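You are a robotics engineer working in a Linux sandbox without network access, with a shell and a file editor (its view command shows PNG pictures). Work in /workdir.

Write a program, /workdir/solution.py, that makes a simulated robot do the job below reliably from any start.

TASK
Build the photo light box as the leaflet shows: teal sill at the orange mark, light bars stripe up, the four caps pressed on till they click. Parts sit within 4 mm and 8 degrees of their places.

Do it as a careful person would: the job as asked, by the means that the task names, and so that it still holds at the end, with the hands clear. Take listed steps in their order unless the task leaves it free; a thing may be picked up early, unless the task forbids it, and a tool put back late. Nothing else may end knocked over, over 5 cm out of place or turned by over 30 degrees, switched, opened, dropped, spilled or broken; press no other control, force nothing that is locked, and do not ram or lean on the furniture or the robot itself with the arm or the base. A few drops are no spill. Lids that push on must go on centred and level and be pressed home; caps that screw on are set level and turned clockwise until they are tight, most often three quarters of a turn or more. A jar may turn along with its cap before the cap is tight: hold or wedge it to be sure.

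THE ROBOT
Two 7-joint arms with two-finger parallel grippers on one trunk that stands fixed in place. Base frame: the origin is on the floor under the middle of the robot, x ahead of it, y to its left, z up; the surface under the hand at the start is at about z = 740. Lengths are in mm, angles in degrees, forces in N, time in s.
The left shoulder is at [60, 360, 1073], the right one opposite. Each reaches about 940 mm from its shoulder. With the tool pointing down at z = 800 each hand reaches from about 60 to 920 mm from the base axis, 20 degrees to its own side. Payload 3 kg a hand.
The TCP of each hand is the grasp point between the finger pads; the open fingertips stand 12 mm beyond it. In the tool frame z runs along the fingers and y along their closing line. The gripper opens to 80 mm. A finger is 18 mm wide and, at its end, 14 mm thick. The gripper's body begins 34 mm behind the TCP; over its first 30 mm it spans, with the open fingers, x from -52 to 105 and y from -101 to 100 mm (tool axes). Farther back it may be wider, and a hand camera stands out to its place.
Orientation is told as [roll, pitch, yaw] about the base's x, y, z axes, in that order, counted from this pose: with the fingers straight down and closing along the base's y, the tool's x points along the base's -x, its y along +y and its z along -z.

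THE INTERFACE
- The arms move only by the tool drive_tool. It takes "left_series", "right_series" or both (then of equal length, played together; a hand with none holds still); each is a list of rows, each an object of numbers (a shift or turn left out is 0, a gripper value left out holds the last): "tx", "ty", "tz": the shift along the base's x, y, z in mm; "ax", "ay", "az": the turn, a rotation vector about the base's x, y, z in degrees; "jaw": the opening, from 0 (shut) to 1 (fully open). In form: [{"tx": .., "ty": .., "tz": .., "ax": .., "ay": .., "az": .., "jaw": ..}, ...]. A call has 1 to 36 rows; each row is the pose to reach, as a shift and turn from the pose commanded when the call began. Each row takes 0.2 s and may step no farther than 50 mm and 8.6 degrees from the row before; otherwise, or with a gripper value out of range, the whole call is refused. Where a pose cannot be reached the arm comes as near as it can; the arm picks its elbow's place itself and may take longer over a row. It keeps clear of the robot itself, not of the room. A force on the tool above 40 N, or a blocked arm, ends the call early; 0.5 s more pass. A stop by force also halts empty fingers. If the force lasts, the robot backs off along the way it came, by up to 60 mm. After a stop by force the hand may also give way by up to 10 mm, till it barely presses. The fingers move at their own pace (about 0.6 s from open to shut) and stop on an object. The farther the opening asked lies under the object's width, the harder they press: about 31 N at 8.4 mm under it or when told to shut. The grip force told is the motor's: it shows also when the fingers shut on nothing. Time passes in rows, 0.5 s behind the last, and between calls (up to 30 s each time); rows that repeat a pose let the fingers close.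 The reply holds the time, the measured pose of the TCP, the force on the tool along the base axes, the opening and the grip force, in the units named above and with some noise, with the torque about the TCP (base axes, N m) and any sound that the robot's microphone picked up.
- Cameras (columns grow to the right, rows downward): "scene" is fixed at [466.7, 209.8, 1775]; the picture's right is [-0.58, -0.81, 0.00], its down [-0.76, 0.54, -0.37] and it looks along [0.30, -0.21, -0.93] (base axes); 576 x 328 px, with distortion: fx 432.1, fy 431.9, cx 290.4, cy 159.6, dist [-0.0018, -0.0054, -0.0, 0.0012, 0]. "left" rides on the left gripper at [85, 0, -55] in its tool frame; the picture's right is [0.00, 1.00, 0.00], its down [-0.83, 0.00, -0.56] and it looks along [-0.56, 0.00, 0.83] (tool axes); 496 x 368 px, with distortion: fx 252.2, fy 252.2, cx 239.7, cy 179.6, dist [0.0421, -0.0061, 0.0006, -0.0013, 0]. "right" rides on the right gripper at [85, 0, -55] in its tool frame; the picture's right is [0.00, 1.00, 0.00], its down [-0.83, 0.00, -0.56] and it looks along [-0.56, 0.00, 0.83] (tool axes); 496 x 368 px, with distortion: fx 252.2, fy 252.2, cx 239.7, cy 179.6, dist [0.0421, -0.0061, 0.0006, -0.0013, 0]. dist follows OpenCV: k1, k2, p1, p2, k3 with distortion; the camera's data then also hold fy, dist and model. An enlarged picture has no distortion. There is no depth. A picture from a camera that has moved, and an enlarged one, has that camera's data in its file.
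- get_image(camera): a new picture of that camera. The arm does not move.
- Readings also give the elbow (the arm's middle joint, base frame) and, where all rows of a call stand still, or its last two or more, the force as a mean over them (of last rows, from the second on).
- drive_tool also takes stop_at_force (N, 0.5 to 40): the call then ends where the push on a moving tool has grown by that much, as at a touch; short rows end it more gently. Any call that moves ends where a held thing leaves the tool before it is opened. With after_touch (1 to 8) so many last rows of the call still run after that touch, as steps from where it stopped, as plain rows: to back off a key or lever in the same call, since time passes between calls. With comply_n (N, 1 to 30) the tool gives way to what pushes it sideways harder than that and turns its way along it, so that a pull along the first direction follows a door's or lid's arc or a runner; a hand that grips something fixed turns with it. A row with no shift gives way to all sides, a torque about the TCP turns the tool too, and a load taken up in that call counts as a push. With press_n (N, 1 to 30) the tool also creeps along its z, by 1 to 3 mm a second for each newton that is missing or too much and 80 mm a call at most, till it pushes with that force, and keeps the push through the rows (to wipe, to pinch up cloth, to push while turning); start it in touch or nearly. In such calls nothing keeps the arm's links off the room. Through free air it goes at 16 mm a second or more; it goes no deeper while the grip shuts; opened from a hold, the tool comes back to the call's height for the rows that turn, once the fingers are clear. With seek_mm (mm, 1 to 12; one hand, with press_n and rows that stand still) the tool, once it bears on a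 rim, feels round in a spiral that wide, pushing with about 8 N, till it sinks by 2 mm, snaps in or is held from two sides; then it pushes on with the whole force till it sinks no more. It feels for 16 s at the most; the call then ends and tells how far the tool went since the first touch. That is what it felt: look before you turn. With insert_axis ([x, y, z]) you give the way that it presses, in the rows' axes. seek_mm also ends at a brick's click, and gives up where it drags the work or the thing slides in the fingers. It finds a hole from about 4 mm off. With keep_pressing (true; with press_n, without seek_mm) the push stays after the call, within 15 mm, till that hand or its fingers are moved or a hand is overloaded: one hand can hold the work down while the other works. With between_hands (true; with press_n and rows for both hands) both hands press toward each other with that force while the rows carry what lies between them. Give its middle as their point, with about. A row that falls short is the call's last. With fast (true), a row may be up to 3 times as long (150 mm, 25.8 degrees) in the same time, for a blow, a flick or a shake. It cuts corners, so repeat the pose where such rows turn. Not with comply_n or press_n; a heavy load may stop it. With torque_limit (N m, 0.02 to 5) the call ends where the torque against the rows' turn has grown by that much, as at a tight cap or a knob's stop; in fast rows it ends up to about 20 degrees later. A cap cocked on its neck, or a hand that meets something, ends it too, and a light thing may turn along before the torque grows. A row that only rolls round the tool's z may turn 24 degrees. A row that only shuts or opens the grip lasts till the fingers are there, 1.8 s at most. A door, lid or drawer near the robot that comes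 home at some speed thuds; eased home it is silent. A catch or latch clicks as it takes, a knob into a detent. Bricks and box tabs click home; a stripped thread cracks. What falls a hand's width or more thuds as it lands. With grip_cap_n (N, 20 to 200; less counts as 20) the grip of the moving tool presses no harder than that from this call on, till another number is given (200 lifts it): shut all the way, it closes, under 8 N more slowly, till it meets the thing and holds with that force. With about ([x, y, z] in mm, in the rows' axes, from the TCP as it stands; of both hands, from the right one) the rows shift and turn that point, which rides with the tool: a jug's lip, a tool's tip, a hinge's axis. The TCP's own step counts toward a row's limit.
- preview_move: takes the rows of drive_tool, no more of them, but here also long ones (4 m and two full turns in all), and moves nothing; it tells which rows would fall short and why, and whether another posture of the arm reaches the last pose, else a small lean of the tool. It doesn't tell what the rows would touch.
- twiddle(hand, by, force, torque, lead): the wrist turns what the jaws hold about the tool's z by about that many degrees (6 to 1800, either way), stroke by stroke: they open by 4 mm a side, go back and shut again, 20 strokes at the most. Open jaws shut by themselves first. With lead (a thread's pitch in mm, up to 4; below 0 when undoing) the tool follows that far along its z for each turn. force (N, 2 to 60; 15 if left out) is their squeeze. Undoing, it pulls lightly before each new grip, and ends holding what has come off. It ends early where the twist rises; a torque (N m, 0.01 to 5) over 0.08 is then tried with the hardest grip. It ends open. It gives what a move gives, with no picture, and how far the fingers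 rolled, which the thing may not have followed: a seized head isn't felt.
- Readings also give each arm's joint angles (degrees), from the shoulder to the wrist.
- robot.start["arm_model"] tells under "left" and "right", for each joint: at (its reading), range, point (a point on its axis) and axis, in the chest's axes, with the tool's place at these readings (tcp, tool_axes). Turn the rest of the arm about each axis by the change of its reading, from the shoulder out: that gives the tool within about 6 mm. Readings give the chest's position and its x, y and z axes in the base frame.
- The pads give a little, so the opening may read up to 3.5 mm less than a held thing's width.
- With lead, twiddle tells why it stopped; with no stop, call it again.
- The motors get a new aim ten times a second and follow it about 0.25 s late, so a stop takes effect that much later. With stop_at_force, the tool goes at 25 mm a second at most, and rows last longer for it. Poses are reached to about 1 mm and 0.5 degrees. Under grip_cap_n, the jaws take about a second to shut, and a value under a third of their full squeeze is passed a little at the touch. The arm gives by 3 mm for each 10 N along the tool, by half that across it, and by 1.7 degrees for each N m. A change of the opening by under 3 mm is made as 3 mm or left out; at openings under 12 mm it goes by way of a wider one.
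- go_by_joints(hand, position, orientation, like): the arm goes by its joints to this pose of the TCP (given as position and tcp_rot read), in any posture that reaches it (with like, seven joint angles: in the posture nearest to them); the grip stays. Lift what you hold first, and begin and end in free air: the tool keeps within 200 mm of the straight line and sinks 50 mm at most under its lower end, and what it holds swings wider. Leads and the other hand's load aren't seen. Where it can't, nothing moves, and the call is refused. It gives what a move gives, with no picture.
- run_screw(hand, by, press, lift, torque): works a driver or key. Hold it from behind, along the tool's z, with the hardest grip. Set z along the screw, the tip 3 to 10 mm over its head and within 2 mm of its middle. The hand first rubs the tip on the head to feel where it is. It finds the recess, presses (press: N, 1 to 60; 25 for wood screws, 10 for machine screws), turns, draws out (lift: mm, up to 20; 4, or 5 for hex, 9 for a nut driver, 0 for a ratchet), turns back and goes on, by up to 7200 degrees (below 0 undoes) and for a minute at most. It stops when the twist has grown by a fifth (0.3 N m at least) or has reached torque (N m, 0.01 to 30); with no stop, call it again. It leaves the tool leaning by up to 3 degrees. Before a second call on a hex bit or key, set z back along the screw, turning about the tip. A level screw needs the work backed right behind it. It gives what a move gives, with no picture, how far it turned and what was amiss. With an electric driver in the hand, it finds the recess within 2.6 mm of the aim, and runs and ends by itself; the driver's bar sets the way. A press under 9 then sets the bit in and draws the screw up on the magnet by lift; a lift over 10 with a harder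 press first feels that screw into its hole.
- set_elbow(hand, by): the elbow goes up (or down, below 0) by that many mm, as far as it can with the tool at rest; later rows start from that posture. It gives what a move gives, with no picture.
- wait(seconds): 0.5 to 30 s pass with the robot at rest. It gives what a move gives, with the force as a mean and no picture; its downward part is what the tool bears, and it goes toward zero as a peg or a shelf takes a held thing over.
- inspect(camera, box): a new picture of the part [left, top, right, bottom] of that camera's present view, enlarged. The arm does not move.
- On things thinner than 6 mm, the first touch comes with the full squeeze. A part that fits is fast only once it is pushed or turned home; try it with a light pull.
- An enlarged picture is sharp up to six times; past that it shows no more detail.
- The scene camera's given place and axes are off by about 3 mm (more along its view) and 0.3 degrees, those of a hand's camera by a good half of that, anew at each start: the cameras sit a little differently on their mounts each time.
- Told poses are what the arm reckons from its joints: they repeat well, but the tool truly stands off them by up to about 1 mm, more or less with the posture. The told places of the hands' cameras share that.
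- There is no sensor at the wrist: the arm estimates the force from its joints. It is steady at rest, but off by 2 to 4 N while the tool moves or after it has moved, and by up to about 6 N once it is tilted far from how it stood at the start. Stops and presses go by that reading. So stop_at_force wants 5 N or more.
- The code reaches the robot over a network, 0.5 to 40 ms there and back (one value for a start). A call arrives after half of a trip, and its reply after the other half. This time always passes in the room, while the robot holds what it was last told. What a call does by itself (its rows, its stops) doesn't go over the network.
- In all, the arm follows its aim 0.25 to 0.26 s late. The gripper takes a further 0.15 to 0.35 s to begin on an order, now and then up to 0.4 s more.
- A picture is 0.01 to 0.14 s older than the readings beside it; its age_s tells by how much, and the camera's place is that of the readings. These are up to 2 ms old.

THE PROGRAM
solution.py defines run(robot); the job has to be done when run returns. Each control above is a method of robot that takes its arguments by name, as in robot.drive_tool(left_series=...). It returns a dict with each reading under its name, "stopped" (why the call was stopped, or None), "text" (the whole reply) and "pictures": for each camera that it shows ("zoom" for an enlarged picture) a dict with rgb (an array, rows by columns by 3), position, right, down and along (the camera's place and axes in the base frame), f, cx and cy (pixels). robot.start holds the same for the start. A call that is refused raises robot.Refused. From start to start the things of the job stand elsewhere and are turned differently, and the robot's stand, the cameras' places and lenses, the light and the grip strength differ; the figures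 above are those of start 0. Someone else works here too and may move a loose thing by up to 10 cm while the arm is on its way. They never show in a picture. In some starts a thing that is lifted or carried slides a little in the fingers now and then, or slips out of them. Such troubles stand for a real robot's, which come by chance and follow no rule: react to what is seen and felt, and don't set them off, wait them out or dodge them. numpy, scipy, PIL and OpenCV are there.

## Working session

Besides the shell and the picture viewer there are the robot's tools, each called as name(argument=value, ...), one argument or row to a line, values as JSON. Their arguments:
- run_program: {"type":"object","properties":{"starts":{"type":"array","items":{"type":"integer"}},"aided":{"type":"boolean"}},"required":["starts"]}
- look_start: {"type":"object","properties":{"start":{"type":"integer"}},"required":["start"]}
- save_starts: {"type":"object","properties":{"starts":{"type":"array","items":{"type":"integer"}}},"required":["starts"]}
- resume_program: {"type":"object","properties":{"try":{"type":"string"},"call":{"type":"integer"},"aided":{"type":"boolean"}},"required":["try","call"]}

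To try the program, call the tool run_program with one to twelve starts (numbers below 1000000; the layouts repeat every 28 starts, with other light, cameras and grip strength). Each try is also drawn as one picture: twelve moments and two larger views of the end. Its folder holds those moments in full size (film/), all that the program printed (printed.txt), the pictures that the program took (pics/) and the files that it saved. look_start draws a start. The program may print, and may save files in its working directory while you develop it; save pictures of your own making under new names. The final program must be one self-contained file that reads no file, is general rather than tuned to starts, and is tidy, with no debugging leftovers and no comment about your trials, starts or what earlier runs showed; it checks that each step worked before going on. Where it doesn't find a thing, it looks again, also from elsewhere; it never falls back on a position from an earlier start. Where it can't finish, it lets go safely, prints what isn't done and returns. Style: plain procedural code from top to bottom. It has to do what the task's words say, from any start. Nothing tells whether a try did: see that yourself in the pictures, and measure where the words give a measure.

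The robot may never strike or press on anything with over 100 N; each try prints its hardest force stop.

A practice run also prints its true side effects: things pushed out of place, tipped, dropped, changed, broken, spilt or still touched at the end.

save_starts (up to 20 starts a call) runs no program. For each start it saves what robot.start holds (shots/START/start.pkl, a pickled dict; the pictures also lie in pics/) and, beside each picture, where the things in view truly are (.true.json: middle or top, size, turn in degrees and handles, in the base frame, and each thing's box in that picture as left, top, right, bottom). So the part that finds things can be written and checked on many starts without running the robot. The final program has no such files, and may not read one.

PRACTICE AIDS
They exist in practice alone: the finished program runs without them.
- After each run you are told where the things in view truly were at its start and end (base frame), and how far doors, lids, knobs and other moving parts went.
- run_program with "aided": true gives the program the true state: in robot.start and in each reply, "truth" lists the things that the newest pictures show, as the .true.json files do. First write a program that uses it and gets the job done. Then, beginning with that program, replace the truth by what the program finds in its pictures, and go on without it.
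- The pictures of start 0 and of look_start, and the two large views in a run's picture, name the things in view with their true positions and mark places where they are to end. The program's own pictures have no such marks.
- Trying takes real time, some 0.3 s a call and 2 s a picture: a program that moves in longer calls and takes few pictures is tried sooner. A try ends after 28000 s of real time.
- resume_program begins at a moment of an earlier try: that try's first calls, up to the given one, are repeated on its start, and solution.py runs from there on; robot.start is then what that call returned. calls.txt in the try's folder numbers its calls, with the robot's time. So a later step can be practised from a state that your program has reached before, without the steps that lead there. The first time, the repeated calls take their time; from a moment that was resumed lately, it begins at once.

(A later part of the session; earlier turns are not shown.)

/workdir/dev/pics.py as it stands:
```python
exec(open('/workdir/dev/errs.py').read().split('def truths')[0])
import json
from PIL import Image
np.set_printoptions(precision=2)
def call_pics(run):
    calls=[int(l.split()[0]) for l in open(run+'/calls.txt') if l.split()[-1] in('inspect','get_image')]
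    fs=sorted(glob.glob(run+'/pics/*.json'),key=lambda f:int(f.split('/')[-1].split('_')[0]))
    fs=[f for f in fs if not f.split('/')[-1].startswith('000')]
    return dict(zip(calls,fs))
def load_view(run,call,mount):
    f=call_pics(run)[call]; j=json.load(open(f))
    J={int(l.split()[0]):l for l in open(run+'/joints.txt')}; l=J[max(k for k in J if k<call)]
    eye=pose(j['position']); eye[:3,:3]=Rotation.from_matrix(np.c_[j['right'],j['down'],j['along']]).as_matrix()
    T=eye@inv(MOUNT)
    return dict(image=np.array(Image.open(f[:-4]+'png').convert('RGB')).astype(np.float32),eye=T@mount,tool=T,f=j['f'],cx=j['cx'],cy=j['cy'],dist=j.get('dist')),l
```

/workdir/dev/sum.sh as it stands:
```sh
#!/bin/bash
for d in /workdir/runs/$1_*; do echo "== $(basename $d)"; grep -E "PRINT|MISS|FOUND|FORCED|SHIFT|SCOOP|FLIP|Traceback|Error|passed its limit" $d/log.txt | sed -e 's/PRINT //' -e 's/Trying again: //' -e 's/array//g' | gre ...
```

run_program(
  starts=[6,32,46,29,33,38,35,44],
  aided=true,
)

```text
start 6: the program ran to its end; ended at 1132 s after 773 calls; force stops 0; side effects: none; picture: runs/022_start6/film.png
truly, at the start (base frame, mm): light box base middle [745.0, -36.0, 762.0], turned 82.0 degrees; show plinth middle [746.0, 156.0, 759.0], turned -93.0 degrees; grooved post middle [895.0, 136.0, 827.0], turned -93.0 degrees; grooved post middle [905.0, -198.0, 827.0], turned -90.0 degrees; grooved post middle [825.0, 140.0, 827.0], turned -93.0 degrees; grooved post middle [835.0, -198.0, 827.0], turned -90.0 degrees; backdrop panel middle [906.0, 303.0, 800.0], turned -93.0 degrees; diffuser panel middle [852.0, 306.0, 800.0], turned -93.0 degrees; diffuser panel middle [797.0, 309.0, 800.0], turned -93.0 degrees; front sill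 middle [745.0, 312.0, 762.0], turned -93.0 degrees; side rail middle [695.0, 294.0, 760.0], turned -93.0 degrees; light bar middle [697.0, -310.0, 761.0], turned -90.0 degrees; side rail middle [643.0, 296.0, 760.0], turned -93.0 degrees; light bar middle [645.0, -310.0, 761.0], turned -90.0 degrees; diffuser roof middle [862.0, -355.0, 761.0], turned -90.0 degrees; corner cap middle [792.0, -197.0, 755.0], turned 179.0 degrees
truly, at the end (base frame, mm): light box base middle [696.0, 5.0, 762.0], turned 82.0 degrees; show plinth middle [696.0, 5.0, 783.0], turned -126.0 degrees; grooved post middle [633.0, 91.0, 825.0], turned -98.0 degrees; grooved post middle [612.0, -58.0, 826.0], turned -98.0 degrees; grooved post middle [782.0, 69.0, 825.0], turned -98.0 degrees; grooved post middle [760.0, -80.0, 826.0], turned -98.0 degrees; backdrop panel middle [622.0, 17.0, 824.0], turned -98.0 degrees; diffuser panel middle [686.0, -69.0, 824.0], turned -8.0 degrees; diffuser panel middle [708.0, 79.0, 824.0], turned -8.0 degrees; front sill middle [771.0, -5.0, 786.0], turned 81.0 degrees; side rail middle [686.0, -68.0, 882.0], turned -8.0 degrees; light bar middle [622.0, 16.0, 891.0], turned -99.0 degrees; side rail middle [708.0, 80.0, 882.0], turned -8.0 degrees; light bar middle [771.0, -6.0, 891.0], turned -98.0 degrees; diffuser roof middle [697.0, 6.0, 894.0], turned -98.0 degrees; corner cap middle [612.0, -58.0, 903.0], turned -112.0 degrees
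182 Trying again: the post did not go in.
392 Trying again: the sill did not go in.
544 Trying again: the cap slipped out of the fingers.
772 The light box is built.

start 32: the program ran to its end; ended at 770 s after 556 calls; force stops 0; side effects: none; picture: runs/022_start32/film.png
truly, at the start (base frame, mm): light box base middle [709.0, -96.0, 762.0], turned -89.0 degrees; show plinth middle [569.0, 108.0, 757.0], turned -92.0 degrees; grooved post middle [856.0, 73.0, 827.0], turned -94.0 degrees; grooved post middle [855.0, -248.0, 827.0], turned -90.0 degrees; grooved post middle [786.0, 77.0, 827.0], turned -94.0 degrees; grooved post middle [785.0, -248.0, 827.0], turned -90.0 degrees; backdrop panel middle [869.0, 239.0, 800.0], turned -94.0 degrees; diffuser panel middle [815.0, 243.0, 800.0], turned -94.0 degrees; diffuser panel middle [760.0, 247.0, 800.0], turned -94.0 degrees; front sill middle [708.0, 250.0, 762.0], turned -94.0 degrees; side rail middle [658.0, 232.0, 760.0], turned -94.0 degrees; light bar middle [647.0, -360.0, 761.0], turned -90.0 degrees; side rail middle [606.0, 236.0, 760.0], turned -94.0 degrees; light bar middle [595.0, -360.0, 761.0], turned -90.0 degrees; diffuser roof middle [812.0, -405.0, 761.0], turned -90.0 degrees; corner cap middle [753.0, -284.0, 755.0], turned -142.0 degrees
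truly, at the end (base frame, mm): light box base middle [651.0, -59.0, 762.0], turned -90.0 degrees; show plinth middle [651.0, -59.0, 783.0], turned -130.0 degrees; grooved post middle [576.0, 16.0, 825.0], turned -90.0 degrees; grooved post middle [726.0, 16.0, 825.0], turned -90.0 degrees; grooved post middle [576.0, -134.0, 825.0], turned -90.0 degrees; grooved post middle [726.0, -134.0, 825.0], turned -90.0 degrees; backdrop panel middle [726.0, -59.0, 824.0], turned -90.0 degrees; diffuser panel middle [652.0, -134.0, 824.0], turned 1.0 degrees; diffuser panel middle [652.0, 16.0, 824.0], turned 0.0 degrees; front sill middle [778.0, 214.0, 757.0], turned -94.0 degrees; side rail middle [659.0, 232.0, 760.0], turned -94.0 degrees; light bar middle [647.0, -360.0, 761.0], turned -90.0 degrees; side rail middle [607.0, 236.0, 760.0], turned -94.0 degrees; light bar middle [595.0, -360.0, 761.0], turned -90.0 degrees; diffuser roof middle [812.0, -405.0, 761.0], turned -90.0 degrees; corner cap middle [753.0, -284.0, 755.0], turned -142.0 degrees
359 Trying again: the sill did not go in.
402 Trying again: the sill did not go in.
405 Trying again: the sill slipped out of the fingers.
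441 Trying again: the sill is not where it was.
471 Trying again: no hand can bring the sill to its place.
499 Trying again: no hand can bring the sill to its place.
527 Trying again: no hand can bring the sill to its place.
555 Trying again: no hand can bring the sill to its place.
555 Stopped, as no hand can bring the sill to its place. Not yet in place: sill, rail, bar, cap, roof.

start 46: the program ran to its end; ended at 1063 s after 767 calls; force stops 0; side effects: none; picture: runs/022_start46/film.png
truly, at the start (base frame, mm): light box base middle [740.0, 8.0, 762.0], turned -87.0 degrees; show plinth middle [748.0, 177.0, 759.0], turned -90.0 degrees; grooved post middle [898.0, 165.0, 827.0], turned -90.0 degrees; grooved post middle [886.0, -158.0, 827.0], turned -85.0 degrees; grooved post middle [828.0, 165.0, 827.0], turned -90.0 degrees; grooved post middle [816.0, -164.0, 827.0], turned -85.0 degrees; backdrop panel middle [899.0, 332.0, 800.0], turned -90.0 degrees; diffuser panel middle [844.0, 332.0, 800.0], turned -90.0 degrees; diffuser panel middle [789.0, 332.0, 800.0], turned -90.0 degrees; front sill middle [737.0, 332.0, 762.0], turned -90.0 degrees; side rail middle [689.0, 310.0, 760.0], turned -90.0 degrees; light bar middle [688.0, -286.0, 761.0], turned -85.0 degrees; side rail middle [637.0, 310.0, 760.0], turned -90.0 degrees; light bar middle [636.0, -291.0, 761.0], turned -85.0 degrees; diffuser roof middle [858.0, -384.0, 758.0], turned 102.0 degrees; corner cap middle [775.0, -177.0, 755.0], turned -101.0 degrees
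truly, at the end (base frame, mm): light box base middle [676.0, 17.0, 762.0], turned -84.0 degrees; show plinth middle [676.0, 17.0, 783.0], turned -47.0 degrees; grooved post middle [593.0, 83.0, 825.0], turned -84.0 degrees; grooved post middle [610.0, -66.0, 825.0], turned -84.0 degrees; grooved post middle [759.0, -49.0, 825.0], turned -84.0 degrees; backdrop panel middle [751.0, 25.0, 824.0], turned -84.0 degrees; diffuser panel middle [668.0, 92.0, 824.0], turned 7.0 degrees; diffuser panel middle [685.0, -58.0, 824.0], turned 6.0 degrees; front sill middle [601.0, 8.0, 786.0], turned -84.0 degrees; side rail middle [668.0, 92.0, 882.0], turned 6.0 degrees; light bar middle [601.0, 9.0, 891.0], turned -84.0 degrees; side rail middle [684.0, -58.0, 882.0], turned 6.0 degrees; light bar middle [750.0, 26.0, 891.0], turned -84.0 degrees; diffuser roof middle [676.0, 17.0, 894.0], turned 96.0 degrees; corner cap middle [610.0, -66.0, 903.0], turned -22.0 degrees; corner cap middle [742.0, 100.0, 903.0], turned 144.0 degrees
207 Trying again: the post did not go in.
378 Trying again: the sill did not go in.
418 Trying again: the sill did not go in.
450 Trying again: the sill did not go in.
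766 The light box is built.

start 29: the program ran to its end; ended at 947 s after 678 calls; force stops 0; side effects: none; picture: runs/022_start29/film.png
truly, at the start (base frame, mm): light box base middle [746.0, -94.0, 762.0], turned -93.0 degrees; show plinth middle [694.0, 134.0, 759.0], turned 72.0 degrees; grooved post middle [831.0, 92.0, 827.0], turned -96.0 degrees; grooved post middle [832.0, -254.0, 827.0], turned -91.0 degrees; grooved post middle [762.0, 99.0, 827.0], turned -96.0 degrees; grooved post middle [762.0, -252.0, 827.0], turned -91.0 degrees; backdrop panel middle [852.0, 257.0, 800.0], turned -96.0 degrees; diffuser panel middle [797.0, 263.0, 800.0], turned -96.0 degrees; diffuser panel middle [742.0, 269.0, 800.0], turned -96.0 degrees; front sill middle [691.0, 275.0, 762.0], turned -96.0 degrees; side rail middle [641.0, 259.0, 760.0], turned -96.0 degrees; light bar middle [621.0, -361.0, 761.0], turned -91.0 degrees; side rail middle [589.0, 265.0, 760.0], turned -96.0 degrees; light bar middle [569.0, -360.0, 761.0], turned -91.0 degrees; diffuser roof middle [785.0, -410.0, 761.0], turned -91.0 degrees; corner cap middle [724.0, -300.0, 755.0], turned -151.0 degrees
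truly, at the end (base frame, mm): light box base middle [631.0, -32.0, 762.0], turned -103.0 degrees; show plinth middle [632.0, -32.0, 783.0], turned 36.0 degrees; grooved post middle [542.0, -89.0, 826.0], turned -103.0 degrees; grooved post middle [575.0, 58.0, 826.0], turned -13.0 degrees; grooved post middle [688.0, -122.0, 826.0], turned -103.0 degrees; backdrop panel middle [705.0, -49.0, 824.0], turned -103.0 degrees; diffuser panel middle [615.0, -105.0, 824.0], turned -13.0 degrees; diffuser panel middle [649.0, 41.0, 824.0], turned -13.0 degrees; front sill middle [558.0, -16.0, 786.0], turned 77.0 degrees; side rail middle [615.0, -106.0, 882.0], turned -12.0 degrees; light bar middle [559.0, -15.0, 891.0], turned -102.0 degrees; side rail middle [648.0, 42.0, 882.0], turned -13.0 degrees; light bar middle [704.0, -49.0, 891.0], turned -103.0 degrees; diffuser roof middle [631.0, -30.0, 894.0], turned -103.0 degrees; corner cap middle [542.0, -89.0, 903.0], turned -88.0 degrees; corner cap middle [721.0, 25.0, 903.0], turned 88.0 degrees
370 Trying again: the sill did not go in.
677 The light box is built.

start 33: the program ran to its end; ended at 1123 s after 814 calls; force stops 0; side effects: none; picture: runs/022_start33/film.png
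truly, at the start (base frame, mm): light box base middle [649.0, 391.0, 762.0], turned -40.0 degrees; show plinth middle [500.0, 494.0, 759.0], turned -51.0 degrees; grooved post middle [623.0, 580.0, 827.0], turned -51.0 degrees; grooved post middle [863.0, 352.0, 827.0], turned -50.0 degrees; grooved post middle [569.0, 535.0, 827.0], turned -51.0 degrees; grooved post middle [810.0, 307.0, 827.0], turned -50.0 degrees; backdrop panel middle [518.0, 710.0, 800.0], turned -51.0 degrees; diffuser panel middle [476.0, 675.0, 800.0], turned -51.0 degrees; diffuser panel middle [434.0, 640.0, 800.0], turned -51.0 degrees; front sill middle [393.0, 607.0, 762.0], turned -51.0 degrees; side rail middle [370.0, 560.0, 760.0], turned -51.0 degrees; light bar middle [777.0, 132.0, 761.0], turned -50.0 degrees; side rail middle [330.0, 527.0, 760.0], turned -51.0 degrees; light bar middle [737.0, 99.0, 761.0], turned -50.0 degrees; diffuser roof middle [932.0, 205.0, 761.0], turned -50.0 degrees; corner cap middle [798.0, 246.0, 755.0], turned -46.0 degrees
truly, at the end (base frame, mm): light box base middle [689.0, 439.0, 762.0], turned -37.0 degrees; show plinth middle [689.0, 439.0, 783.0], turned -95.0 degrees; grooved post middle [794.0, 455.0, 825.0], turned -37.0 degrees; grooved post middle [585.0, 424.0, 826.0], turned -127.0 degrees; grooved post middle [674.0, 544.0, 826.0], turned -37.0 degrees; grooved post middle [705.0, 334.0, 826.0], turned -127.0 degrees; backdrop panel middle [734.0, 500.0, 824.0], turned -36.0 degrees; diffuser panel middle [629.0, 484.0, 824.0], turned 53.0 degrees; diffuser panel middle [750.0, 395.0, 824.0], turned 53.0 degrees; front sill middle [644.0, 379.0, 786.0], turned -36.0 degrees; side rail middle [629.0, 484.0, 882.0], turned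 54.0 degrees; light bar middle [645.0, 379.0, 891.0], turned -37.0 degrees; side rail middle [750.0, 394.0, 882.0], turned 54.0 degrees; light bar middle [734.0, 500.0, 891.0], turned -36.0 degrees; diffuser roof middle [691.0, 439.0, 894.0], turned -36.0 degrees; corner cap middle [794.0, 455.0, 903.0], turned -38.0 degrees
347 Trying again: the sill did not go in.
383 Trying again: the sill did not go in.
418 Trying again: the sill did not go in.
579 Trying again: the cap is not where it was.
775 Trying again: the roof did not go in.
792 Trying again: the roof did not go in.
812 The light box is built.

start 38: the program ran to its end; ended at 928 s after 756 calls; force stops 0; side effects: none; picture: runs/022_start38/film.png
truly, at the start (base frame, mm): light box base middle [690.0, 19.0, 762.0], turned -94.0 degrees; show plinth middle [563.0, 235.0, 758.0], turned 74.0 degrees; grooved post middle [844.0, 193.0, 827.0], turned -96.0 degrees; grooved post middle [838.0, -160.0, 827.0], turned -87.0 degrees; grooved post middle [774.0, 201.0, 827.0], turned -96.0 degrees; grooved post middle [768.0, -163.0, 827.0], turned -87.0 degrees; backdrop panel middle [864.0, 359.0, 800.0], turned -96.0 degrees; diffuser panel middle [809.0, 365.0, 800.0], turned -96.0 degrees; diffuser panel middle [754.0, 371.0, 800.0], turned -96.0 degrees; front sill middle [702.0, 376.0, 762.0], turned -96.0 degrees; side rail middle [652.0, 361.0, 760.0], turned -96.0 degrees; light bar middle [636.0, -282.0, 761.0], turned -87.0 degrees; side rail middle [601.0, 366.0, 760.0], turned -96.0 degrees; light bar middle [584.0, -285.0, 761.0], turned -87.0 degrees; diffuser roof middle [803.0, -319.0, 761.0], turned -87.0 degrees; corner cap middle [703.0, -211.0, 755.0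], turned -22.0 degrees
truly, at the end (base frame, mm): light box base middle [651.0, 2.0, 762.0], turned -92.0 degrees; grooved post middle [574.0, -71.0, 825.0], turned -91.0 degrees; diffuser panel middle [650.0, -73.0, 824.0], turned 178.0 degrees; front sill middle [764.0, 319.0, 759.0], turned -99.0 degrees; side rail middle [652.0, 361.0, 760.0], turned -96.0 degrees; light bar middle [636.0, -282.0, 761.0], turned -87.0 degrees; side rail middle [601.0, 366.0, 760.0], turned -96.0 degrees; light bar middle [584.0, -285.0, 761.0], turned -87.0 degrees; diffuser roof middle [803.0, -319.0, 761.0], turned -87.0 degrees; corner cap middle [703.0, -211.0, 755.0], turned -22.0 degrees; corner cap middle [689.0, -245.0, 755.0], turned -87.0 degrees; corner cap middle [686.0, -282.0, 755.0], turned 40.0 degrees; corner cap middle [696.0, -374.0, 755.0], turned -87.0 degrees; light box parts board middle [731.0, 318.0, 752.0], turned -96.0 degrees; light box parts board middle [719.0, -278.0, 752.0], turned -87.0 degrees
367 Trying again: the sill slipped out of the fingers.
425 Trying again: no hand can bring the sill to its place.
480 Trying again: no hand can bring the sill to its place.
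535 Trying again: no hand can bring the sill to its place.
590 Trying again: no hand can bring the sill to its place.
645 Trying again: no hand can bring the sill to its place.
700 Trying again: no hand can bring the sill to its place.
755 Trying again: no hand can bring the sill to its place.
755 Stopped, as no hand can bring the sill to its place. Not yet in place: sill, rail, bar, cap, roof.

start 35: the program ran to its end; ended at 1399 s after 692 calls; force stops 0; side effects: none; picture: runs/022_start35/film.png
truly, at the start (base frame, mm): light box base middle [764.0, -91.0, 762.0], turned -92.0 degrees; show plinth middle [578.0, 97.0, 759.0], turned 112.0 degrees; grooved post middle [829.0, 71.0, 827.0], turned -96.0 degrees; grooved post middle [856.0, -262.0, 827.0], turned -91.0 degrees; grooved post middle [759.0, 78.0, 827.0], turned -96.0 degrees; grooved post middle [786.0, -261.0, 827.0], turned -91.0 degrees; backdrop panel middle [848.0, 237.0, 800.0], turned -96.0 degrees; diffuser panel middle [793.0, 242.0, 800.0], turned -96.0 degrees; diffuser panel middle [739.0, 248.0, 800.0], turned -96.0 degrees; front sill middle [687.0, 253.0, 762.0], turned -96.0 degrees; side rail middle [637.0, 237.0, 760.0], turned -96.0 degrees; light bar middle [646.0, -370.0, 761.0], turned -91.0 degrees; side rail middle [585.0, 242.0, 760.0], turned -96.0 degrees; light bar middle [594.0, -369.0, 761.0], turned -91.0 degrees; diffuser roof middle [810.0, -418.0, 761.0], turned -91.0 degrees; corner cap middle [725.0, -279.0, 755.0], turned 95.0 degrees
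truly, at the end (base frame, mm): light box base middle [622.0, -54.0, 762.0], turned -100.0 degrees; show plinth middle [657.0, 103.0, 759.0], turned -109.0 degrees; grooved post middle [829.0, 71.0, 827.0], turned -96.0 degrees; grooved post middle [856.0, -262.0, 827.0], turned -91.0 degrees; grooved post middle [759.0, 78.0, 827.0], turned -96.0 degrees; grooved post middle [786.0, -261.0, 827.0], turned -91.0 degrees; backdrop panel middle [847.0, 237.0, 800.0], turned -96.0 degrees; diffuser panel middle [792.0, 242.0, 800.0], turned -96.0 degrees; diffuser panel middle [738.0, 248.0, 800.0], turned -96.0 degrees; front sill middle [687.0, 253.0, 762.0], turned -96.0 degrees; side rail middle [637.0, 237.0, 760.0], turned -96.0 degrees; light bar middle [646.0, -370.0, 761.0], turned -91.0 degrees; side rail middle [585.0, 242.0, 760.0], turned -96.0 degrees; light bar middle [594.0, -369.0, 761.0], turned -91.0 degrees; diffuser roof middle [810.0, -418.0, 761.0], turned -91.0 degrees; corner cap middle [725.0, -279.0, 755.0], turned 95.0 degrees
78 Trying again: the plinth is not where it was.
301 Trying again: the plinth does not stay upright.
380 Trying again: the plinth is not where it was.
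419 Trying again: the plinth is not where it was.
460 Trying again: the plinth is not where it was.
617 Trying again: the plinth is not where it was.
656 Trying again: the plinth is not where it was.
690 Trying again: the left arm fell short.
690 Stopped, as the left arm fell short. Not yet in place: plinth, post, backdrop, diffuser, sill, rail, bar, cap, roof.

start 44: the program ran to its end; ended at 814 s after 575 calls; force stops 0; side effects: none; picture: runs/022_start44/film.png
truly, at the start (base frame, mm): light box base middle [744.0, -142.0, 762.0], turned -100.0 degrees; show plinth middle [703.0, 56.0, 759.0], turned -97.0 degrees; grooved post middle [850.0, 27.0, 827.0], turned -97.0 degrees; grooved post middle [855.0, -298.0, 827.0], turned -90.0 degrees; grooved post middle [781.0, 35.0, 827.0], turned -97.0 degrees; grooved post middle [785.0, -298.0, 827.0], turned -90.0 degrees; backdrop panel middle [872.0, 192.0, 800.0], turned -97.0 degrees; diffuser panel middle [817.0, 199.0, 800.0], turned -97.0 degrees; diffuser panel middle [763.0, 205.0, 800.0], turned -97.0 degrees; front sill middle [711.0, 211.0, 762.0], turned -97.0 degrees; side rail middle [661.0, 196.0, 760.0], turned -97.0 degrees; light bar middle [647.0, -410.0, 761.0], turned -90.0 degrees; side rail middle [609.0, 202.0, 760.0], turned -97.0 degrees; light bar middle [595.0, -410.0, 761.0], turned -90.0 degrees; diffuser roof middle [812.0, -455.0, 761.0], turned -90.0 degrees; corner cap middle [746.0, -321.0, 755.0], turned -61.0 degrees
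truly, at the end (base frame, mm): light box base middle [653.0, -97.0, 762.0], turned -105.0 degrees; show plinth middle [654.0, -97.0, 783.0], turned -125.0 degrees; grooved post middle [561.0, -150.0, 825.0], turned -105.0 degrees; grooved post middle [706.0, -189.0, 825.0], turned -105.0 degrees; grooved post middle [600.0, -5.0, 825.0], turned -105.0 degrees; grooved post middle [745.0, -44.0, 825.0], turned -15.0 degrees; backdrop panel middle [726.0, -116.0, 824.0], turned -105.0 degrees; diffuser panel middle [634.0, -169.0, 824.0], turned -15.0 degrees; diffuser panel middle [673.0, -25.0, 824.0], turned -15.0 degrees; front sill middle [581.0, -78.0, 786.0], turned -105.0 degrees; side rail middle [657.0, 197.0, 757.0], turned -121.0 degrees; light bar middle [647.0, -410.0, 761.0], turned -90.0 degrees; side rail middle [673.0, -24.0, 882.0], turned -15.0 degrees; light bar middle [595.0, -410.0, 761.0], turned -90.0 degrees; diffuser roof middle [812.0, -455.0, 761.0], turned -90.0 degrees; corner cap middle [746.0, -321.0, 755.0], turned -61.0 degrees
375 Trying again: the rail slipped out of the fingers.
406 Trying again: no hand can bring the rail to its place.
434 Trying again: no hand can bring the rail to its place.
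462 Trying again: no hand can bring the rail to its place.
490 Trying again: no hand can bring the rail to its place.
518 Trying again: no hand can bring the rail to its place.
546 Trying again: no hand can bring the rail to its place.
574 Trying again: no hand can bring the rail to its place.
574 Stopped, as no hand can bring the rail to its place. Not yet in place: rail, bar, cap, roof.
```

```bash
cd /workdir && for s in 6 46; do sed -n '/PLAN sill/,/checkpoint sill/p' runs/022_start$s/log.txt | cut -c1-135; done
```

```text
PLAN sill left 18.1 20 [-15.   0.  23.] 0 30
  fit143 measure sup 0.95 at [748.71 312.44 748.26] d [0.65 4.51 0.31] [ 8.03 -0.02 -0.24]
  fit144 measure sup 0.65 at [748.21 311.17 747.17] d [ 1.31 -0.56 -1.02] [-0.44 -0.    0.01]
  fit145 measure sup 0.64 at [748.4  312.44 748.25] d [ 0.03 -0.31  0.04] [-0.32 -0.    0.1 ]
  fit146 measure_in_hand sup 0.89 at [748.07 311.07 778.05] d [-0.75  0.07 -0.16] [ 0.15 -0.77  0.12]
  fit147 measure_in_hand sup 0.93 at [748.67 310.74 773.29] d [-1.16 -0.17 -2.91] [ 0.2  -0.67  0.13]
  fit148 measure sup 0.73 at [758.68 -78.29 744.15] d [-0.61 -0.56 -2.29] [0.03 0.25 0.1 ]
  fit149 measure sup 0.79 at [780.52  70.39 745.63] d [ 0.05 -0.21 -0.46] [ 0.2   0.09 -0.25]
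  fit150 corner_seen sup 1.00 at [770.77  -6.01 922.9 ] d [-0.17  0.   -0.02] [ 0. -0. -0.]
  fit151 corner_seen sup 1.00 at [770.79  -5.86 921.42] d [-0.02 -0.   -0.  ] [-0. -0.  0.]
  fit152 corner_seen sup 1.00 at [770.82  -5.71 919.93] d [0.14 0.   0.01] [-0.  0.  0.]
  fit153 corner_seen sup 1.00 at [770.84  -5.56 918.45] d [0.29 0.   0.03] [ 0.  0. -0.]
  fit154 corner_seen sup 0.99 at [770.86  -5.41 916.97] d [0.44 0.   0.04] [-0.  0.  0.]
  fit155 corner_seen sup 1.00 at [770.89  -5.26 915.48] d [0.59 0.   0.06] [0. 0. 0.]
  fit156 corner_seen sup 0.99 at [770.91  -5.11 914.  ] d [0.74 0.   0.08] [-0.  0.  0.]
  fit157 corner_seen sup 0.99 at [770.93  -4.96 912.51] d [ 0.89 -0.    0.09] [-0.  0.  0.]
  fit158 corner_seen sup 0.99 at [770.66  -6.74 909.35] d [-0.91  0.   -0.07] [-0. -0.  0.]
  fit159 corner_seen sup 0.99 at [770.68  -6.63 907.86] d [-0.8  -0.   -0.06] [-0. -0.  0.]
  fit160 corner_seen sup 0.99 at [770.69  -6.51 906.36] d [-0.68  0.   -0.05] [-0. -0.  0.]
   lowered [-68.9    0.66 109.19  70.1    0.19 109.48] [2.0, -0.1, 0.8]
  fit161 corner_seen sup 0.99 at [770.28  -5.07 880.21] d [-0.13  0.   -0.01] [-0. -0.  0.]
   lowered [-69.29   0.6   94.39  69.7    0.13  94.68] [2.4, 0.0, 0.9]
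  fit162 corner_seen sup 0.33 at [769.77  -4.89 865.4 ] d [-0.15  0.   -0.02] [-0. -0.  0.]
   MISS 379
  fit163 measure sup 0.68 at [823.38 289.37 747.56] d [ 1.18  2.84 -0.02] [-3.31  0.05  0.32]
  fit164 measure sup 0.85 at [820.79 290.27 747.7 ] d [-0.76 -2.65 -0.01] [-4.47  0.04 -0.02]
  fit165 measure_in_hand sup 0.88 at [820.63 289.73 777.18] d [-0.15  0.12 -0.2 ] [ 0.2  -0.87  0.17]
  fit166 measure_in_hand sup 0.93 at [820.56 289.47 771.81] d [-0.55  0.17 -3.51] [ 0.29 -0.73  0.2 ]
PRINT Trying again: the sill did not go in.
  fit167 measure sup 0.61 at [759.85 -78.83 742.51] d [ 0.94 -0.59 -1.64] [ 0.1  -0.14  0.25]
  fit168 measure sup 0.64 at [781.3   71.68 744.9 ] d [ 0.3   1.04 -0.74] [ 0.16 -0.13 -0.06]
  fit169 corner_seen sup 1.00 at [770.66  -5.19 921.76] d [-0.11  0.   -0.01] [-0. -0.  0.]
  fit170 corner_seen sup 1.00 at [770.68  -5.06 920.27] d [ 0.02 -0.    0.  ] [-0.  0.  0.]
  fit171 corner_seen sup 1.00 at [770.7   -4.93 918.79] d [ 0.15 -0.    0.01] [-0.  0.  0.]
  fit172 corner_seen sup 1.00 at [770.72  -4.8  917.3 ] d [ 0.29 -0.    0.03] [-0.  0.  0.]
  fit173 corner_seen sup 0.99 at [770.74  -4.67 915.81] d [0.42 0.   0.04] [-0.  0.  0.]
  fit174 corner_seen sup 0.99 at [770.76  -4.54 914.32] d [0.55 0.   0.05] [-0.  0.  0.]
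  fit175 corner_seen sup 0.99 at [770.77  -4.41 912.83] d [0.68 0.   0.06] [-0.  0.  0.]
  fit176 corner_seen sup 0.99 at [770.79  -4.28 911.34] d [ 0.81 -0.    0.08] [-0.  0.  0.]
  fit177 corner_seen sup 0.99 at [770.55  -5.98 909.71] d [-0.9   0.   -0.07] [-0. -0.  0.]
  fit178 corner_seen sup 0.99 at [770.56  -5.88 908.22] d [-0.8   0.   -0.06] [-0. -0.  0.]
  fit179 corner_seen sup 0.99 at [770.58  -5.78 906.72] d [-0.7  -0.   -0.05] [-0. -0.  0.]
  fit180 corner_seen sup 0.99 at [770.59  -5.68 905.23] d [-0.6   0.   -0.04] [-0. -0.  0.]
   lowered [-69.56  -0.44 109.66  69.44  -0.23 109.29] [1.6, 0.3, 0.2]
  fit181 corner_seen sup 0.99 at [770.95  -5.02 879.38] d [-0.11 -0.   -0.01] [ 0. -0. -0.]
   lowered [-69.25  -0.73  94.36  69.75  -0.42  94.23] [1.3, -0.4, 0.9]
  fit182 corner_seen sup 1.00 at [771.34  -4.85 863.98] d [-0.14 -0.   -0.01] [ 0. -0. -0.]
   lowered [-70.15  -0.66  30.56  68.85  -0.6   30.43] [1.0, 0.6, 1.8]
  fit183 measure sup 0.76 at [770.31  -4.81 768.78] d [-0.    0.45 -0.92] [-0.06 -0.02 -0.51]
== checkpoint sill call 419 t 591.5
PLAN sill left 16.9 20 [-30.   0.  23.] 0 25
  fit148 measure sup 0.88 at [737.51 331.74 748.04] d [-0.87 -0.74  1.23] [-0.3  -0.18 -0.01]
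  fit149 measure sup 0.80 at [737.83 332.19 750.01] d [-0.44  0.31  1.97] [ 0.19  0.01 -0.09]
  fit150 measure sup 0.83 at [737.75 331.71 748.38] d [0.03 0.23 0.34] [ 0.1   0.01 -0.14]
  fit151 measure_in_hand sup 0.92 at [737.29 332.39 778.  ] d [-0.02  0.11  0.04] [-0.09 -0.38  0.06]
  fit152 measure_in_hand sup 0.92 at [737.25 332.27 777.26] d [-0.21  0.12  1.36] [-0.15 -0.16  0.04]
  fit153 measure sup 0.70 at [593.88  83.28 746.54] d [-0.33 -0.08  0.86] [-0.02  0.07  0.3 ]
  fit154 measure sup 0.80 at [610.65 -65.28 746.49] d [-0.03  0.09  0.25] [ 0.06  0.04 -0.01]
  fit155 corner_seen sup 1.00 at [602.34   8.22 924.73] d [0.33 0.   0.1 ] [ 0.  0. -0.]
  fit156 corner_seen sup 1.00 at [602.34   8.17 923.24] d [0.38 0.   0.11] [ 0.  0. -0.]
  fit157 corner_seen sup 0.99 at [602.39   7.77 921.86] d [ 0.78 -0.    0.24] [ 0.  0. -0.]
  fit158 corner_seen sup 0.98 at [602.44   7.36 920.49] d [ 1.2  -0.    0.36] [ 0.  0. -0.]
   lowered [-69.69   0.15 109.36  69.31  -0.42 109.57] [-0.3, -0.3, 3.1]
  fit159 corner_seen sup 1.00 at [601.78   8.45 882.97] d [ 0.32 -0.    0.1 ] [-0.  0.  0.]
   lowered [-68.84   0.56  95.26  70.16  -0.01  95.47] [-0.1, 0.4, 2.2]
  fit160 corner_seen sup 0.00 at [602.14   8.07 867.87] d [0. 0. 0.] [-0. -0. -0.]
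   MISS 367
  fit161 measure sup 0.87 at [816.04 312.77 747.84] d [ 0.5   0.09 -0.15] [-0.56 -0.11 -0.51]
  fit162 measure sup 0.91 at [815.91 312.6  747.57] d [ 0.16 -0.13 -0.27] [-0.1  -0.14 -0.05]
  fit163 measure_in_hand sup 0.89 at [815.58 313.59 777.64] d [-0.04  0.19  0.03] [ 0.06 -0.54  0.07]
  fit164 measure_in_hand sup 0.90 at [815.64 313.45 776.72] d [-0.26  0.13  1.17] [ 0.02 -0.35  0.07]
PRINT Trying again: the sill did not go in.
  fit165 measure sup 0.76 at [593.88  83.05 746.6 ] d [-0.08 -0.15  0.06] [-0.04 -0.02 -0.03]
  fit166 measure sup 0.75 at [610.41 -65.63 746.64] d [-0.11 -0.08  0.16] [-0.11  0.07  0.23]
  fit167 corner_seen sup 1.00 at [602.09   7.7  924.89] d [ 0.4  -0.    0.12] [ 0.  0. -0.]
  fit168 corner_seen sup 1.00 at [602.1    7.68 923.39] d [0.42 0.   0.12] [ 0.  0. -0.]
  fit169 corner_seen sup 0.99 at [602.14   7.3  922.  ] d [0.81 0.   0.23] [ 0.  0. -0.]
  fit170 corner_seen sup 0.98 at [602.18   6.92 920.61] d [1.19 0.   0.33] [ 0.  0. -0.]
   lowered [-69.09   0.05 109.44  69.91   0.83 109.46] [-0.9, 1.2, 1.6]
  fit171 corner_seen sup 1.00 at [602.2    8.25 882.13] d [0.02 0.   0.  ] [ 0.  0. -0.]
   lowered [-69.86  -0.07  95.11  69.14   0.7   94.89] [-1.4, -0.2, 3.8]
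  fit172 corner_seen sup 0.00 at [601.99   8.97 867.62] d [0. 0. 0.] [-0. -0.  0.]
   MISS 407
  fit173 measure sup 0.83 at [816.7  313.15 747.75] d [ 0.12  0.75 -0.24] [ 0.73 -0.15  0.78]
  fit174 measure sup 0.85 at [816.05 313.14 747.83] d [ 0.   -0.64  0.09] [-0.75 -0.06 -0.3 ]
  fit175 measure_in_hand sup 0.91 at [816.29 313.57 778.15] d [-0.1   0.21  0.09] [-0.21 -0.55 -0.01]
  fit176 measure_in_hand sup 0.91 at [816.24 313.55 777.94] d [-0.16  0.22  1.9 ] [-0.29 -0.28 -0.04]
PRINT Trying again: the sill did not go in.
  fit177 measure sup 0.76 at [594.4   82.84 746.6 ] d [0.14 0.04 0.  ] [-0.14 -0.16 -0.19]
  fit178 measure sup 0.64 at [610.66 -65.91 746.66] d [0.03 0.15 0.01] [-0.21 -0.08  0.04]
  fit179 corner_seen sup 1.00 at [603.07   7.62 924.59] d [ 0.36 -0.    0.11] [ 0.  0. -0.]
  fit180 corner_seen sup 1.00 at [603.07   7.6  923.1 ] d [ 0.38 -0.    0.11] [ 0.  0. -0.]
  fit181 corner_seen sup 1.00 at [603.11   7.21 921.71] d [ 0.78 -0.    0.23] [ 0.  0. -0.]
  fit182 corner_seen sup 0.99 at [603.16   6.82 920.33] d [1.17 0.   0.34] [ 0.  0. -0.]
   lowered [-69.     0.04 110.11  70.     0.08 110.  ] [-0.2, 0.6, 3.0]
  fit183 corner_seen sup 1.00 at [602.58   7.69 881.88] d [-0.01 -0.   -0.  ] [-0. -0.  0.]
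   lowered [-69.22  -0.14  94.71  69.78  -0.1   94.6 ] [0.9, -0.3, 3.2]
  fit184 corner_seen sup 0.00 at [602.38   7.68 867.29] d [0. 0. 0.] [-0.  0.  0.]
   MISS 438
  fit185 measure sup 0.82 at [815.64 312.55 747.83] d [ 0.71 -0.31 -0.16] [ 0.01 -0.12 -0.09]
  fit186 measure sup 0.84 at [815.44 312.5  747.9 ] d [ 0.05 -0.21  0.07] [-0.38 -0.06 -0.1 ]
  fit187 measure_in_hand sup 0.90 at [816.44 312.09 777.79] d [-0.12  0.21  0.03] [-0.16 -0.43 -0.01]
  fit188 measure_in_hand sup 0.91 at [816.35 311.82 776.18] d [-0.51  0.22  0.53] [-0.09 -0.3  -0.02]
PRINT Trying again: the sill did not go in.
  fit189 measure sup 0.65 at [593.63  83.02 746.55] d [-0.08  0.2  -0.05] [0.03 0.31 0.09]
  fit190 measure sup 0.80 at [610.76 -65.52 746.41] d [ 0.12 -0.24 -0.25] [ 0.28 -0.01 -0.33]
  fit191 corner_seen sup 1.00 at [601.31   9.   924.38] d [ 0.38 -0.    0.11] [ 0.  0. -0.]
  fit192 corner_seen sup 1.00 at [601.31   8.99 922.88] d [ 0.4  -0.    0.11] [ 0.  0. -0.]
  fit193 corner_seen sup 1.00 at [601.35   8.6  921.49] d [ 0.79 -0.    0.23] [-0.  0.  0.]
  fit194 corner_seen sup 0.98 at [601.4    8.21 920.11] d [ 1.18 -0.    0.34] [0. 0. 0.]
   lowered [-69.2    0.06 109.4   69.8    0.33 109.28] [-2.1, 2.4, 1.8]
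  fit195 corner_seen sup 1.00 at [601.26   9.14 882.81] d [-0.02  0.   -0.  ] [-0. -0.  0.]
   lowered [-69.47  -0.52  95.2   69.53  -0.24  95.08] [-1.1, -0.1, 3.4]
   lowered [-69.17  -0.19  25.1   69.82  -1.13  24.98] [-2.0, 0.6, 3.5]
  fit196 measure sup 0.94 at [601.4    8.62 771.86] d [-0.   -0.42 -0.62] [ 0.05  0.01 -0.35]
== checkpoint sill call 476 t 669.0
```

```bash
cd /workdir && cat > dev/callpics.py <<'E'
exec(open('/workdir/dev/pics.py').read())
ims=[]
for a in sys.argv[2:]:
    r,c=a.split(':'); P=call_pics('/workdir/runs/'+r); c=max(k for k in P if k<=int(c))
    im=cv2.imread(P[c][:-4]+'png'); im=cv2.resize(im,(496,368)); cv2.putText(im,f'{r} {c}',(4,14),0,0.5,(255,0,255),1); ims.append(im)
n=int(sys.argv[1]); ims+=[ims[0]*0]*(-len(ims)%n)
cv2.imwrite('/tmp/m.png',np.vstack([np.hstack(ims[i:i+n]) for i in range(0,len(ims),n)]))
E
grep -H MISS runs/022_*/log.txt | cut -d/ -f2,3 | tr '\n' ' '; python3 dev/callpics.py 3 022_start46:367 022_start46:407 022_start46:438 022_start6:379 022_start29:359 022_start33:336 022_start33:372 022_start33:407 022_start32:348
```

```text
022_start29/log.txt:   MISS 358 022_start32/log.txt:   MISS 348 022_start32/log.txt:   MISS 390 022_start33/log.txt:   MISS 334 022_start33/log.txt:   MISS 372 022_start33/log.txt:   MISS 408 022_start33/log.txt:   MISS 774 022_start33/log.txt:   MISS 791 022_start38/log.txt:   MISS 364 022_start46/log.txt:   MISS 206 022_start46/log.txt:   MISS 367 022_start46/log.txt:   MISS 407 022_start46/log.txt:   MISS 438 022_start6/log.txt:   MISS 181 022_start6/log.txt:   MISS 379 
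```

View /tmp/m.png

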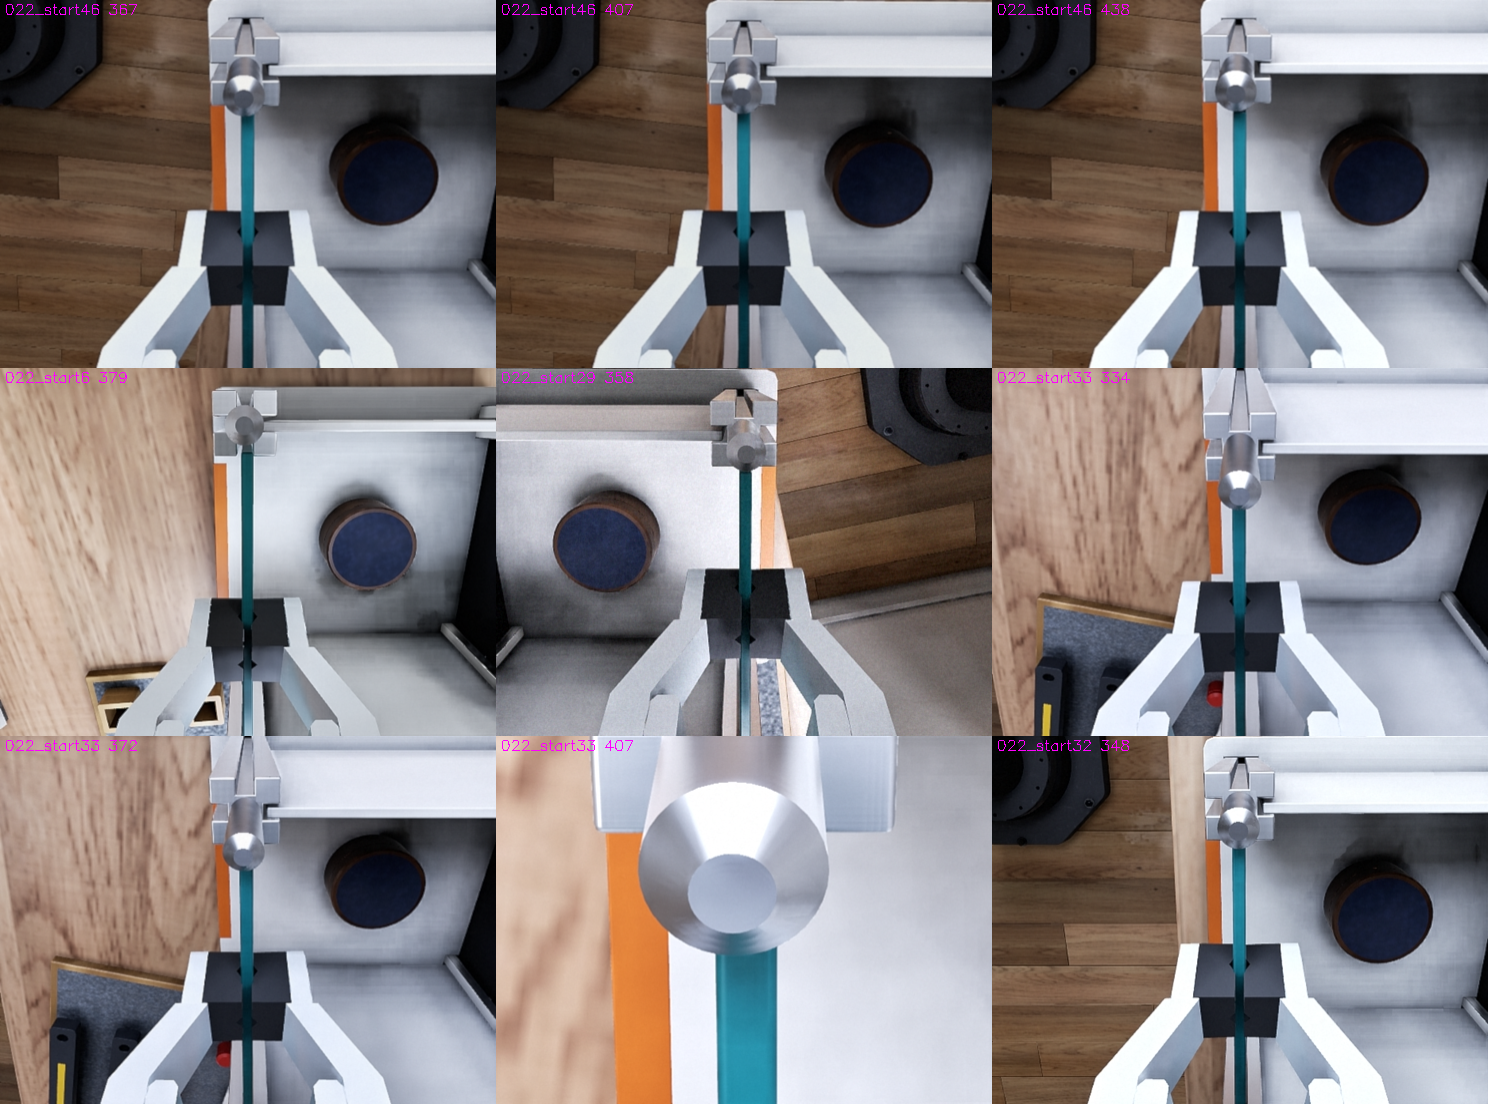

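```bash
cd /workdir && grep -v corner_seen runs/022_start38/log.txt | grep -A8 "MISS" | cut -c1-135; grep -v corner_seen runs/022_start32/log.txt | grep -A12 "MISS 390" | cut -c1-135; grep -B4 -A4 "slipped" runs/022_start44/log.txt runs/022_start6/log.txt -h | cut -c1-135; for s in 6 46; do grep -B12 -A8 -m1 "MISS" runs/022_start$s/log.txt | cut -c1-135; done
```

```text
   MISS 364
  STOP 367 stopped in row 3 (left hand): the held thing left the tool
  TEXT 367 heard: thud
PRINT Trying again: the sill slipped out of the fingers.
== checkpoint lost sill call 370 t 527.5
FOUND sill [764.21 320.52 758.82] tilt 41 45s ('err', array([ 0.21,  1.52, -0.18]), 41)
== checkpoint found sill call 425 t 584.5
PRINT Trying again: no hand can bring the sill to its place.
== checkpoint lost sill call 426 t 589.9
   MISS 390
  STOP 393 stopped in row 16 (left hand): the force on the tool changed by as much as was asked
  fit154 measure sup 0.85 at [783.97 211.94 748.68] d [14.34  0.14 -0.26] [ 0.5  -0.09  0.17]
  fit155 measure sup 0.82 at [783.76 211.94 748.86] d [ 0.02 -0.21  0.18] [-0.03 -0.03 -0.21]
  fit156 measure_in_hand sup 0.90 at [783.96 212.65 779.79] d [0.23 0.06 0.05] [ 0.08 -0.44  0.17]
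  fit157 measure_in_hand sup 0.90 at [783.96 212.57 779.18] d [0.09 0.05 1.49] [ 0.07 -0.13  0.12]
PRINT Trying again: the sill did not go in.
  STOP 405 stopped in row 7 (left hand): the held thing left the tool
  TEXT 405 heard: thud
PRINT Trying again: the sill slipped out of the fingers.
== checkpoint lost sill call 408 t 598.7
FOUND sill [773.9  215.48 753.39] tilt 25 29s ('err', array([-4.1 ,  0.48, -3.61]), 52)
== checkpoint found sill call 436 t 628.8
  fit151 measure sup 0.90 at [661.07 196.33 755.91] d [ 0.16 -0.06 -0.05] [-0.    0.    0.01]
  fit152 measure_in_hand sup 0.89 at [660.93 196.7  785.6 ] d [-0.14  0.07 -0.14] [ 0.03 -0.25  0.1 ]
  fit153 measure_in_hand sup 0.92 at [660.93 196.8  784.87] d [-0.18  0.1   1.29] [ 0.03 -0.49  0.08]
  STOP 375 stopped in row 4 (left hand): the held thing left the tool
PRINT Trying again: the rail slipped out of the fingers.
== checkpoint lost rail call 378 t 557.0
FOUND rail [657.31 197.26 756.99] tilt 23 45s ('err', array([ 0.31,  0.26, -0.01]), 24)
== checkpoint found rail call 406 t 589.1
PRINT Trying again: no hand can bring the rail to its place.
--
  fit227 measure_in_hand sup 0.73 at [ 748.53 -368.61  779.57] d [-0.1   0.09  0.6 ] [-0.06 -0.1   0.  ]
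  fit228 measure_in_hand sup 0.75 at [ 748.04 -368.63  779.71] d [0.33 0.12 2.74] [-0.04  0.05  0.  ]
  STOP 544 stopped in row 8 (right hand): the held thing left the tool
  TEXT 544 heard: thud
PRINT Trying again: the cap slipped out of the fingers.
== checkpoint lost cap call 547 t 785.6
FOUND cap [ 737.38 -403.36  756.88] tilt 90 66s ('err', array([ -54.62, -206.36,    1.88]), 0)
== checkpoint found cap call 572 t 822.5
SHIFT cap right 8.5 -45 [-8.49  0.   15.49] 0 0
  fit70 measure sup 0.80 at [893.7  136.57 747.53] d [ 0.09 -1.06 -0.42] [ 0.28 -0.07 -0.65]
  fit71 measure sup 0.81 at [894.83 135.69 747.86] d [ 1.19 -0.8   0.33] [ 0.   -0.   -0.01]
  fit72 measure sup 0.66 at [893.17 136.48 747.8 ] d [-0.52 -0.12  0.28] [-0.   -0.    0.08]
  fit73 measure_in_hand sup 0.82 at [893.94 136.25 777.45] d [-0.02  0.09 -0.07] [ 0.04 -0.06  0.05]
  fit74 measure_in_hand sup 0.82 at [893.93 136.25 777.45] d [-0.28  0.11  1.95] [0.04 0.19 0.05]
  fit75 measure sup 0.92 at [695.36   5.21 738.78] d [ 1.08  0.03 -0.91] [-0.19  0.11 -0.49]
  fit76 find_place sup 0.65 at [718.61 153.57 739.3 ] d [-0.17 -0.17 -0.  ] [-0.  0. -0.]
  fit77 measure_in_hand sup 0.79 at [652.63  64.7  795.65] d [-0.05 -0.07 -0.  ] [ 0.01 -0.01 -0.02]
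  fit78 measure_in_hand sup 0.79 at [652.58  64.71 795.68] d [-0.55 -0.06  5.04] [ 0.04  0.14 -0.03]
  fit79 measure_in_hand sup 0.66 at [656.02  64.07 790.88] d [-0.39 -0.04  9.19] [ 0.09  1.82 -0.05]
  STOP 180 stopped in row 9 (left hand): the force on the tool changed by as much as was asked
   lowered [-0.23 -0.09 26.34] [2.6, -0.8, -2.3]
   MISS 181
PRINT Trying again: the post did not go in.
  fit80 measure sup 0.87 at [695.25   4.78 737.94] d [ 0.15  0.55 -0.84] [-0.15  0.16 -0.01]
  fit81 find_place sup 0.54 at [718.44 153.08 738.32] d [-0.08 -0.1  -0.  ] [-0.  0. -0.]
  fit82 measure_in_hand sup 0.77 at [651.13  65.07 794.61] d [-0.09 -0.   -0.03] [-0.02 -0.   -0.03]
  fit83 measure_in_hand sup 0.77 at [651.08  65.09 794.65] d [-0.62  0.01  5.01] [-0.02  0.09 -0.04]
  fit84 measure_in_hand sup 0.77 at [652.15  64.92 794.67] d [-0.76 -0.01  4.98] [-0.01 -7.16 -0.03]
  fit85 measure_in_hand sup 0.77 at [651.03  65.09 794.67] d [-0.37  0.01  5.13] [-0.03  7.85 -0.04]
  fit86 measure_in_hand sup 0.64 at [654.05  64.6  790.14] d [-0.17  0.02  9.48] [-0.01  1.66 -0.02]
  fit89 measure sup 0.78 at [899.48 165.28 747.63] d [0.8  0.57 0.82] [ 0.01  0.02 -0.03]
  fit90 measure sup 0.85 at [899.74 165.19 748.82] d [ 0.26 -0.1   1.19] [0.01 0.   0.  ]
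  fit91 measure sup 0.80 at [897.39 165.25 748.73] d [-2.09 -0.02  1.1 ] [ 0.   -0.   -0.01]
  fit92 measure_in_hand sup 0.81 at [898.2  165.73 779.23] d [ 0.01  0.14 -0.3 ] [-0.05 -0.18  0.01]
  fit93 measure_in_hand sup 0.82 at [898.2  165.72 779.19] d [-0.47  0.13  1.66] [-0.11  0.11  0.01]
  fit94 measure sup 0.94 at [676.56  16.92 739.95] d [1.22 0.37 0.86] [-0.04 -0.13 -0.01]
  fit95 find_place sup 0.74 at [527.73   0.46 739.6 ] d [ 0.26  0.19 -0.  ] [-0.  0.  0.]
  fit96 measure_in_hand sup 0.82 at [619.4   63.52 796.97] d [-0.05 -0.12 -0.06] [ 0.08  0.05 -0.05]
  fit97 measure_in_hand sup 0.82 at [619.41  63.51 796.93] d [-0.46 -0.12  4.91] [ 0.07  0.34 -0.04]
  fit98 measure_in_hand sup 0.66 at [623.81  64.06 790.96] d [-0.04 -0.13  7.93] [ 0.05  2.58 -0.03]
  STOP 205 stopped in row 8 (left hand): the force on the tool changed by as much as was asked
   lowered [-0.13 -0.2  26.35] [-0.1, 1.6, 1.4]
   MISS 206
PRINT Trying again: the post did not go in.
  fit99 measure sup 0.92 at [676.66  16.6  739.99] d [-0.05 -0.34  0.04] [ 0.01 -0.16 -0.06]
  fit100 find_place sup 0.57 at [527.65   0.31 739.57] d [ 0.1   0.23 -0.  ] [-0.  0. -0.]
  fit101 measure_in_hand sup 0.81 at [621.04  62.44 797.26] d [-0.03 -0.06 -0.02] [ 0.03 -0.03 -0.03]
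  fit102 measure_in_hand sup 0.81 at [621.05  62.44 797.22] d [-0.4  -0.05  4.95] [-0.02  0.31 -0.02]
  fit103 measure_in_hand sup 0.74 at [622.72  62.62 797.47] d [-0.21 -0.05  5.22] [-0.02 -6.49 -0.02]
  fit104 measure_in_hand sup 0.82 at [621.05  62.44 797.17] d [-0.35 -0.03  4.99] [-0.04  8.01 -0.03]
  fit105 measure_in_hand sup 0.68 at [624.53  62.79 792.56] d [0.17 0.01 9.27] [-0.03  2.2  -0.01]
```

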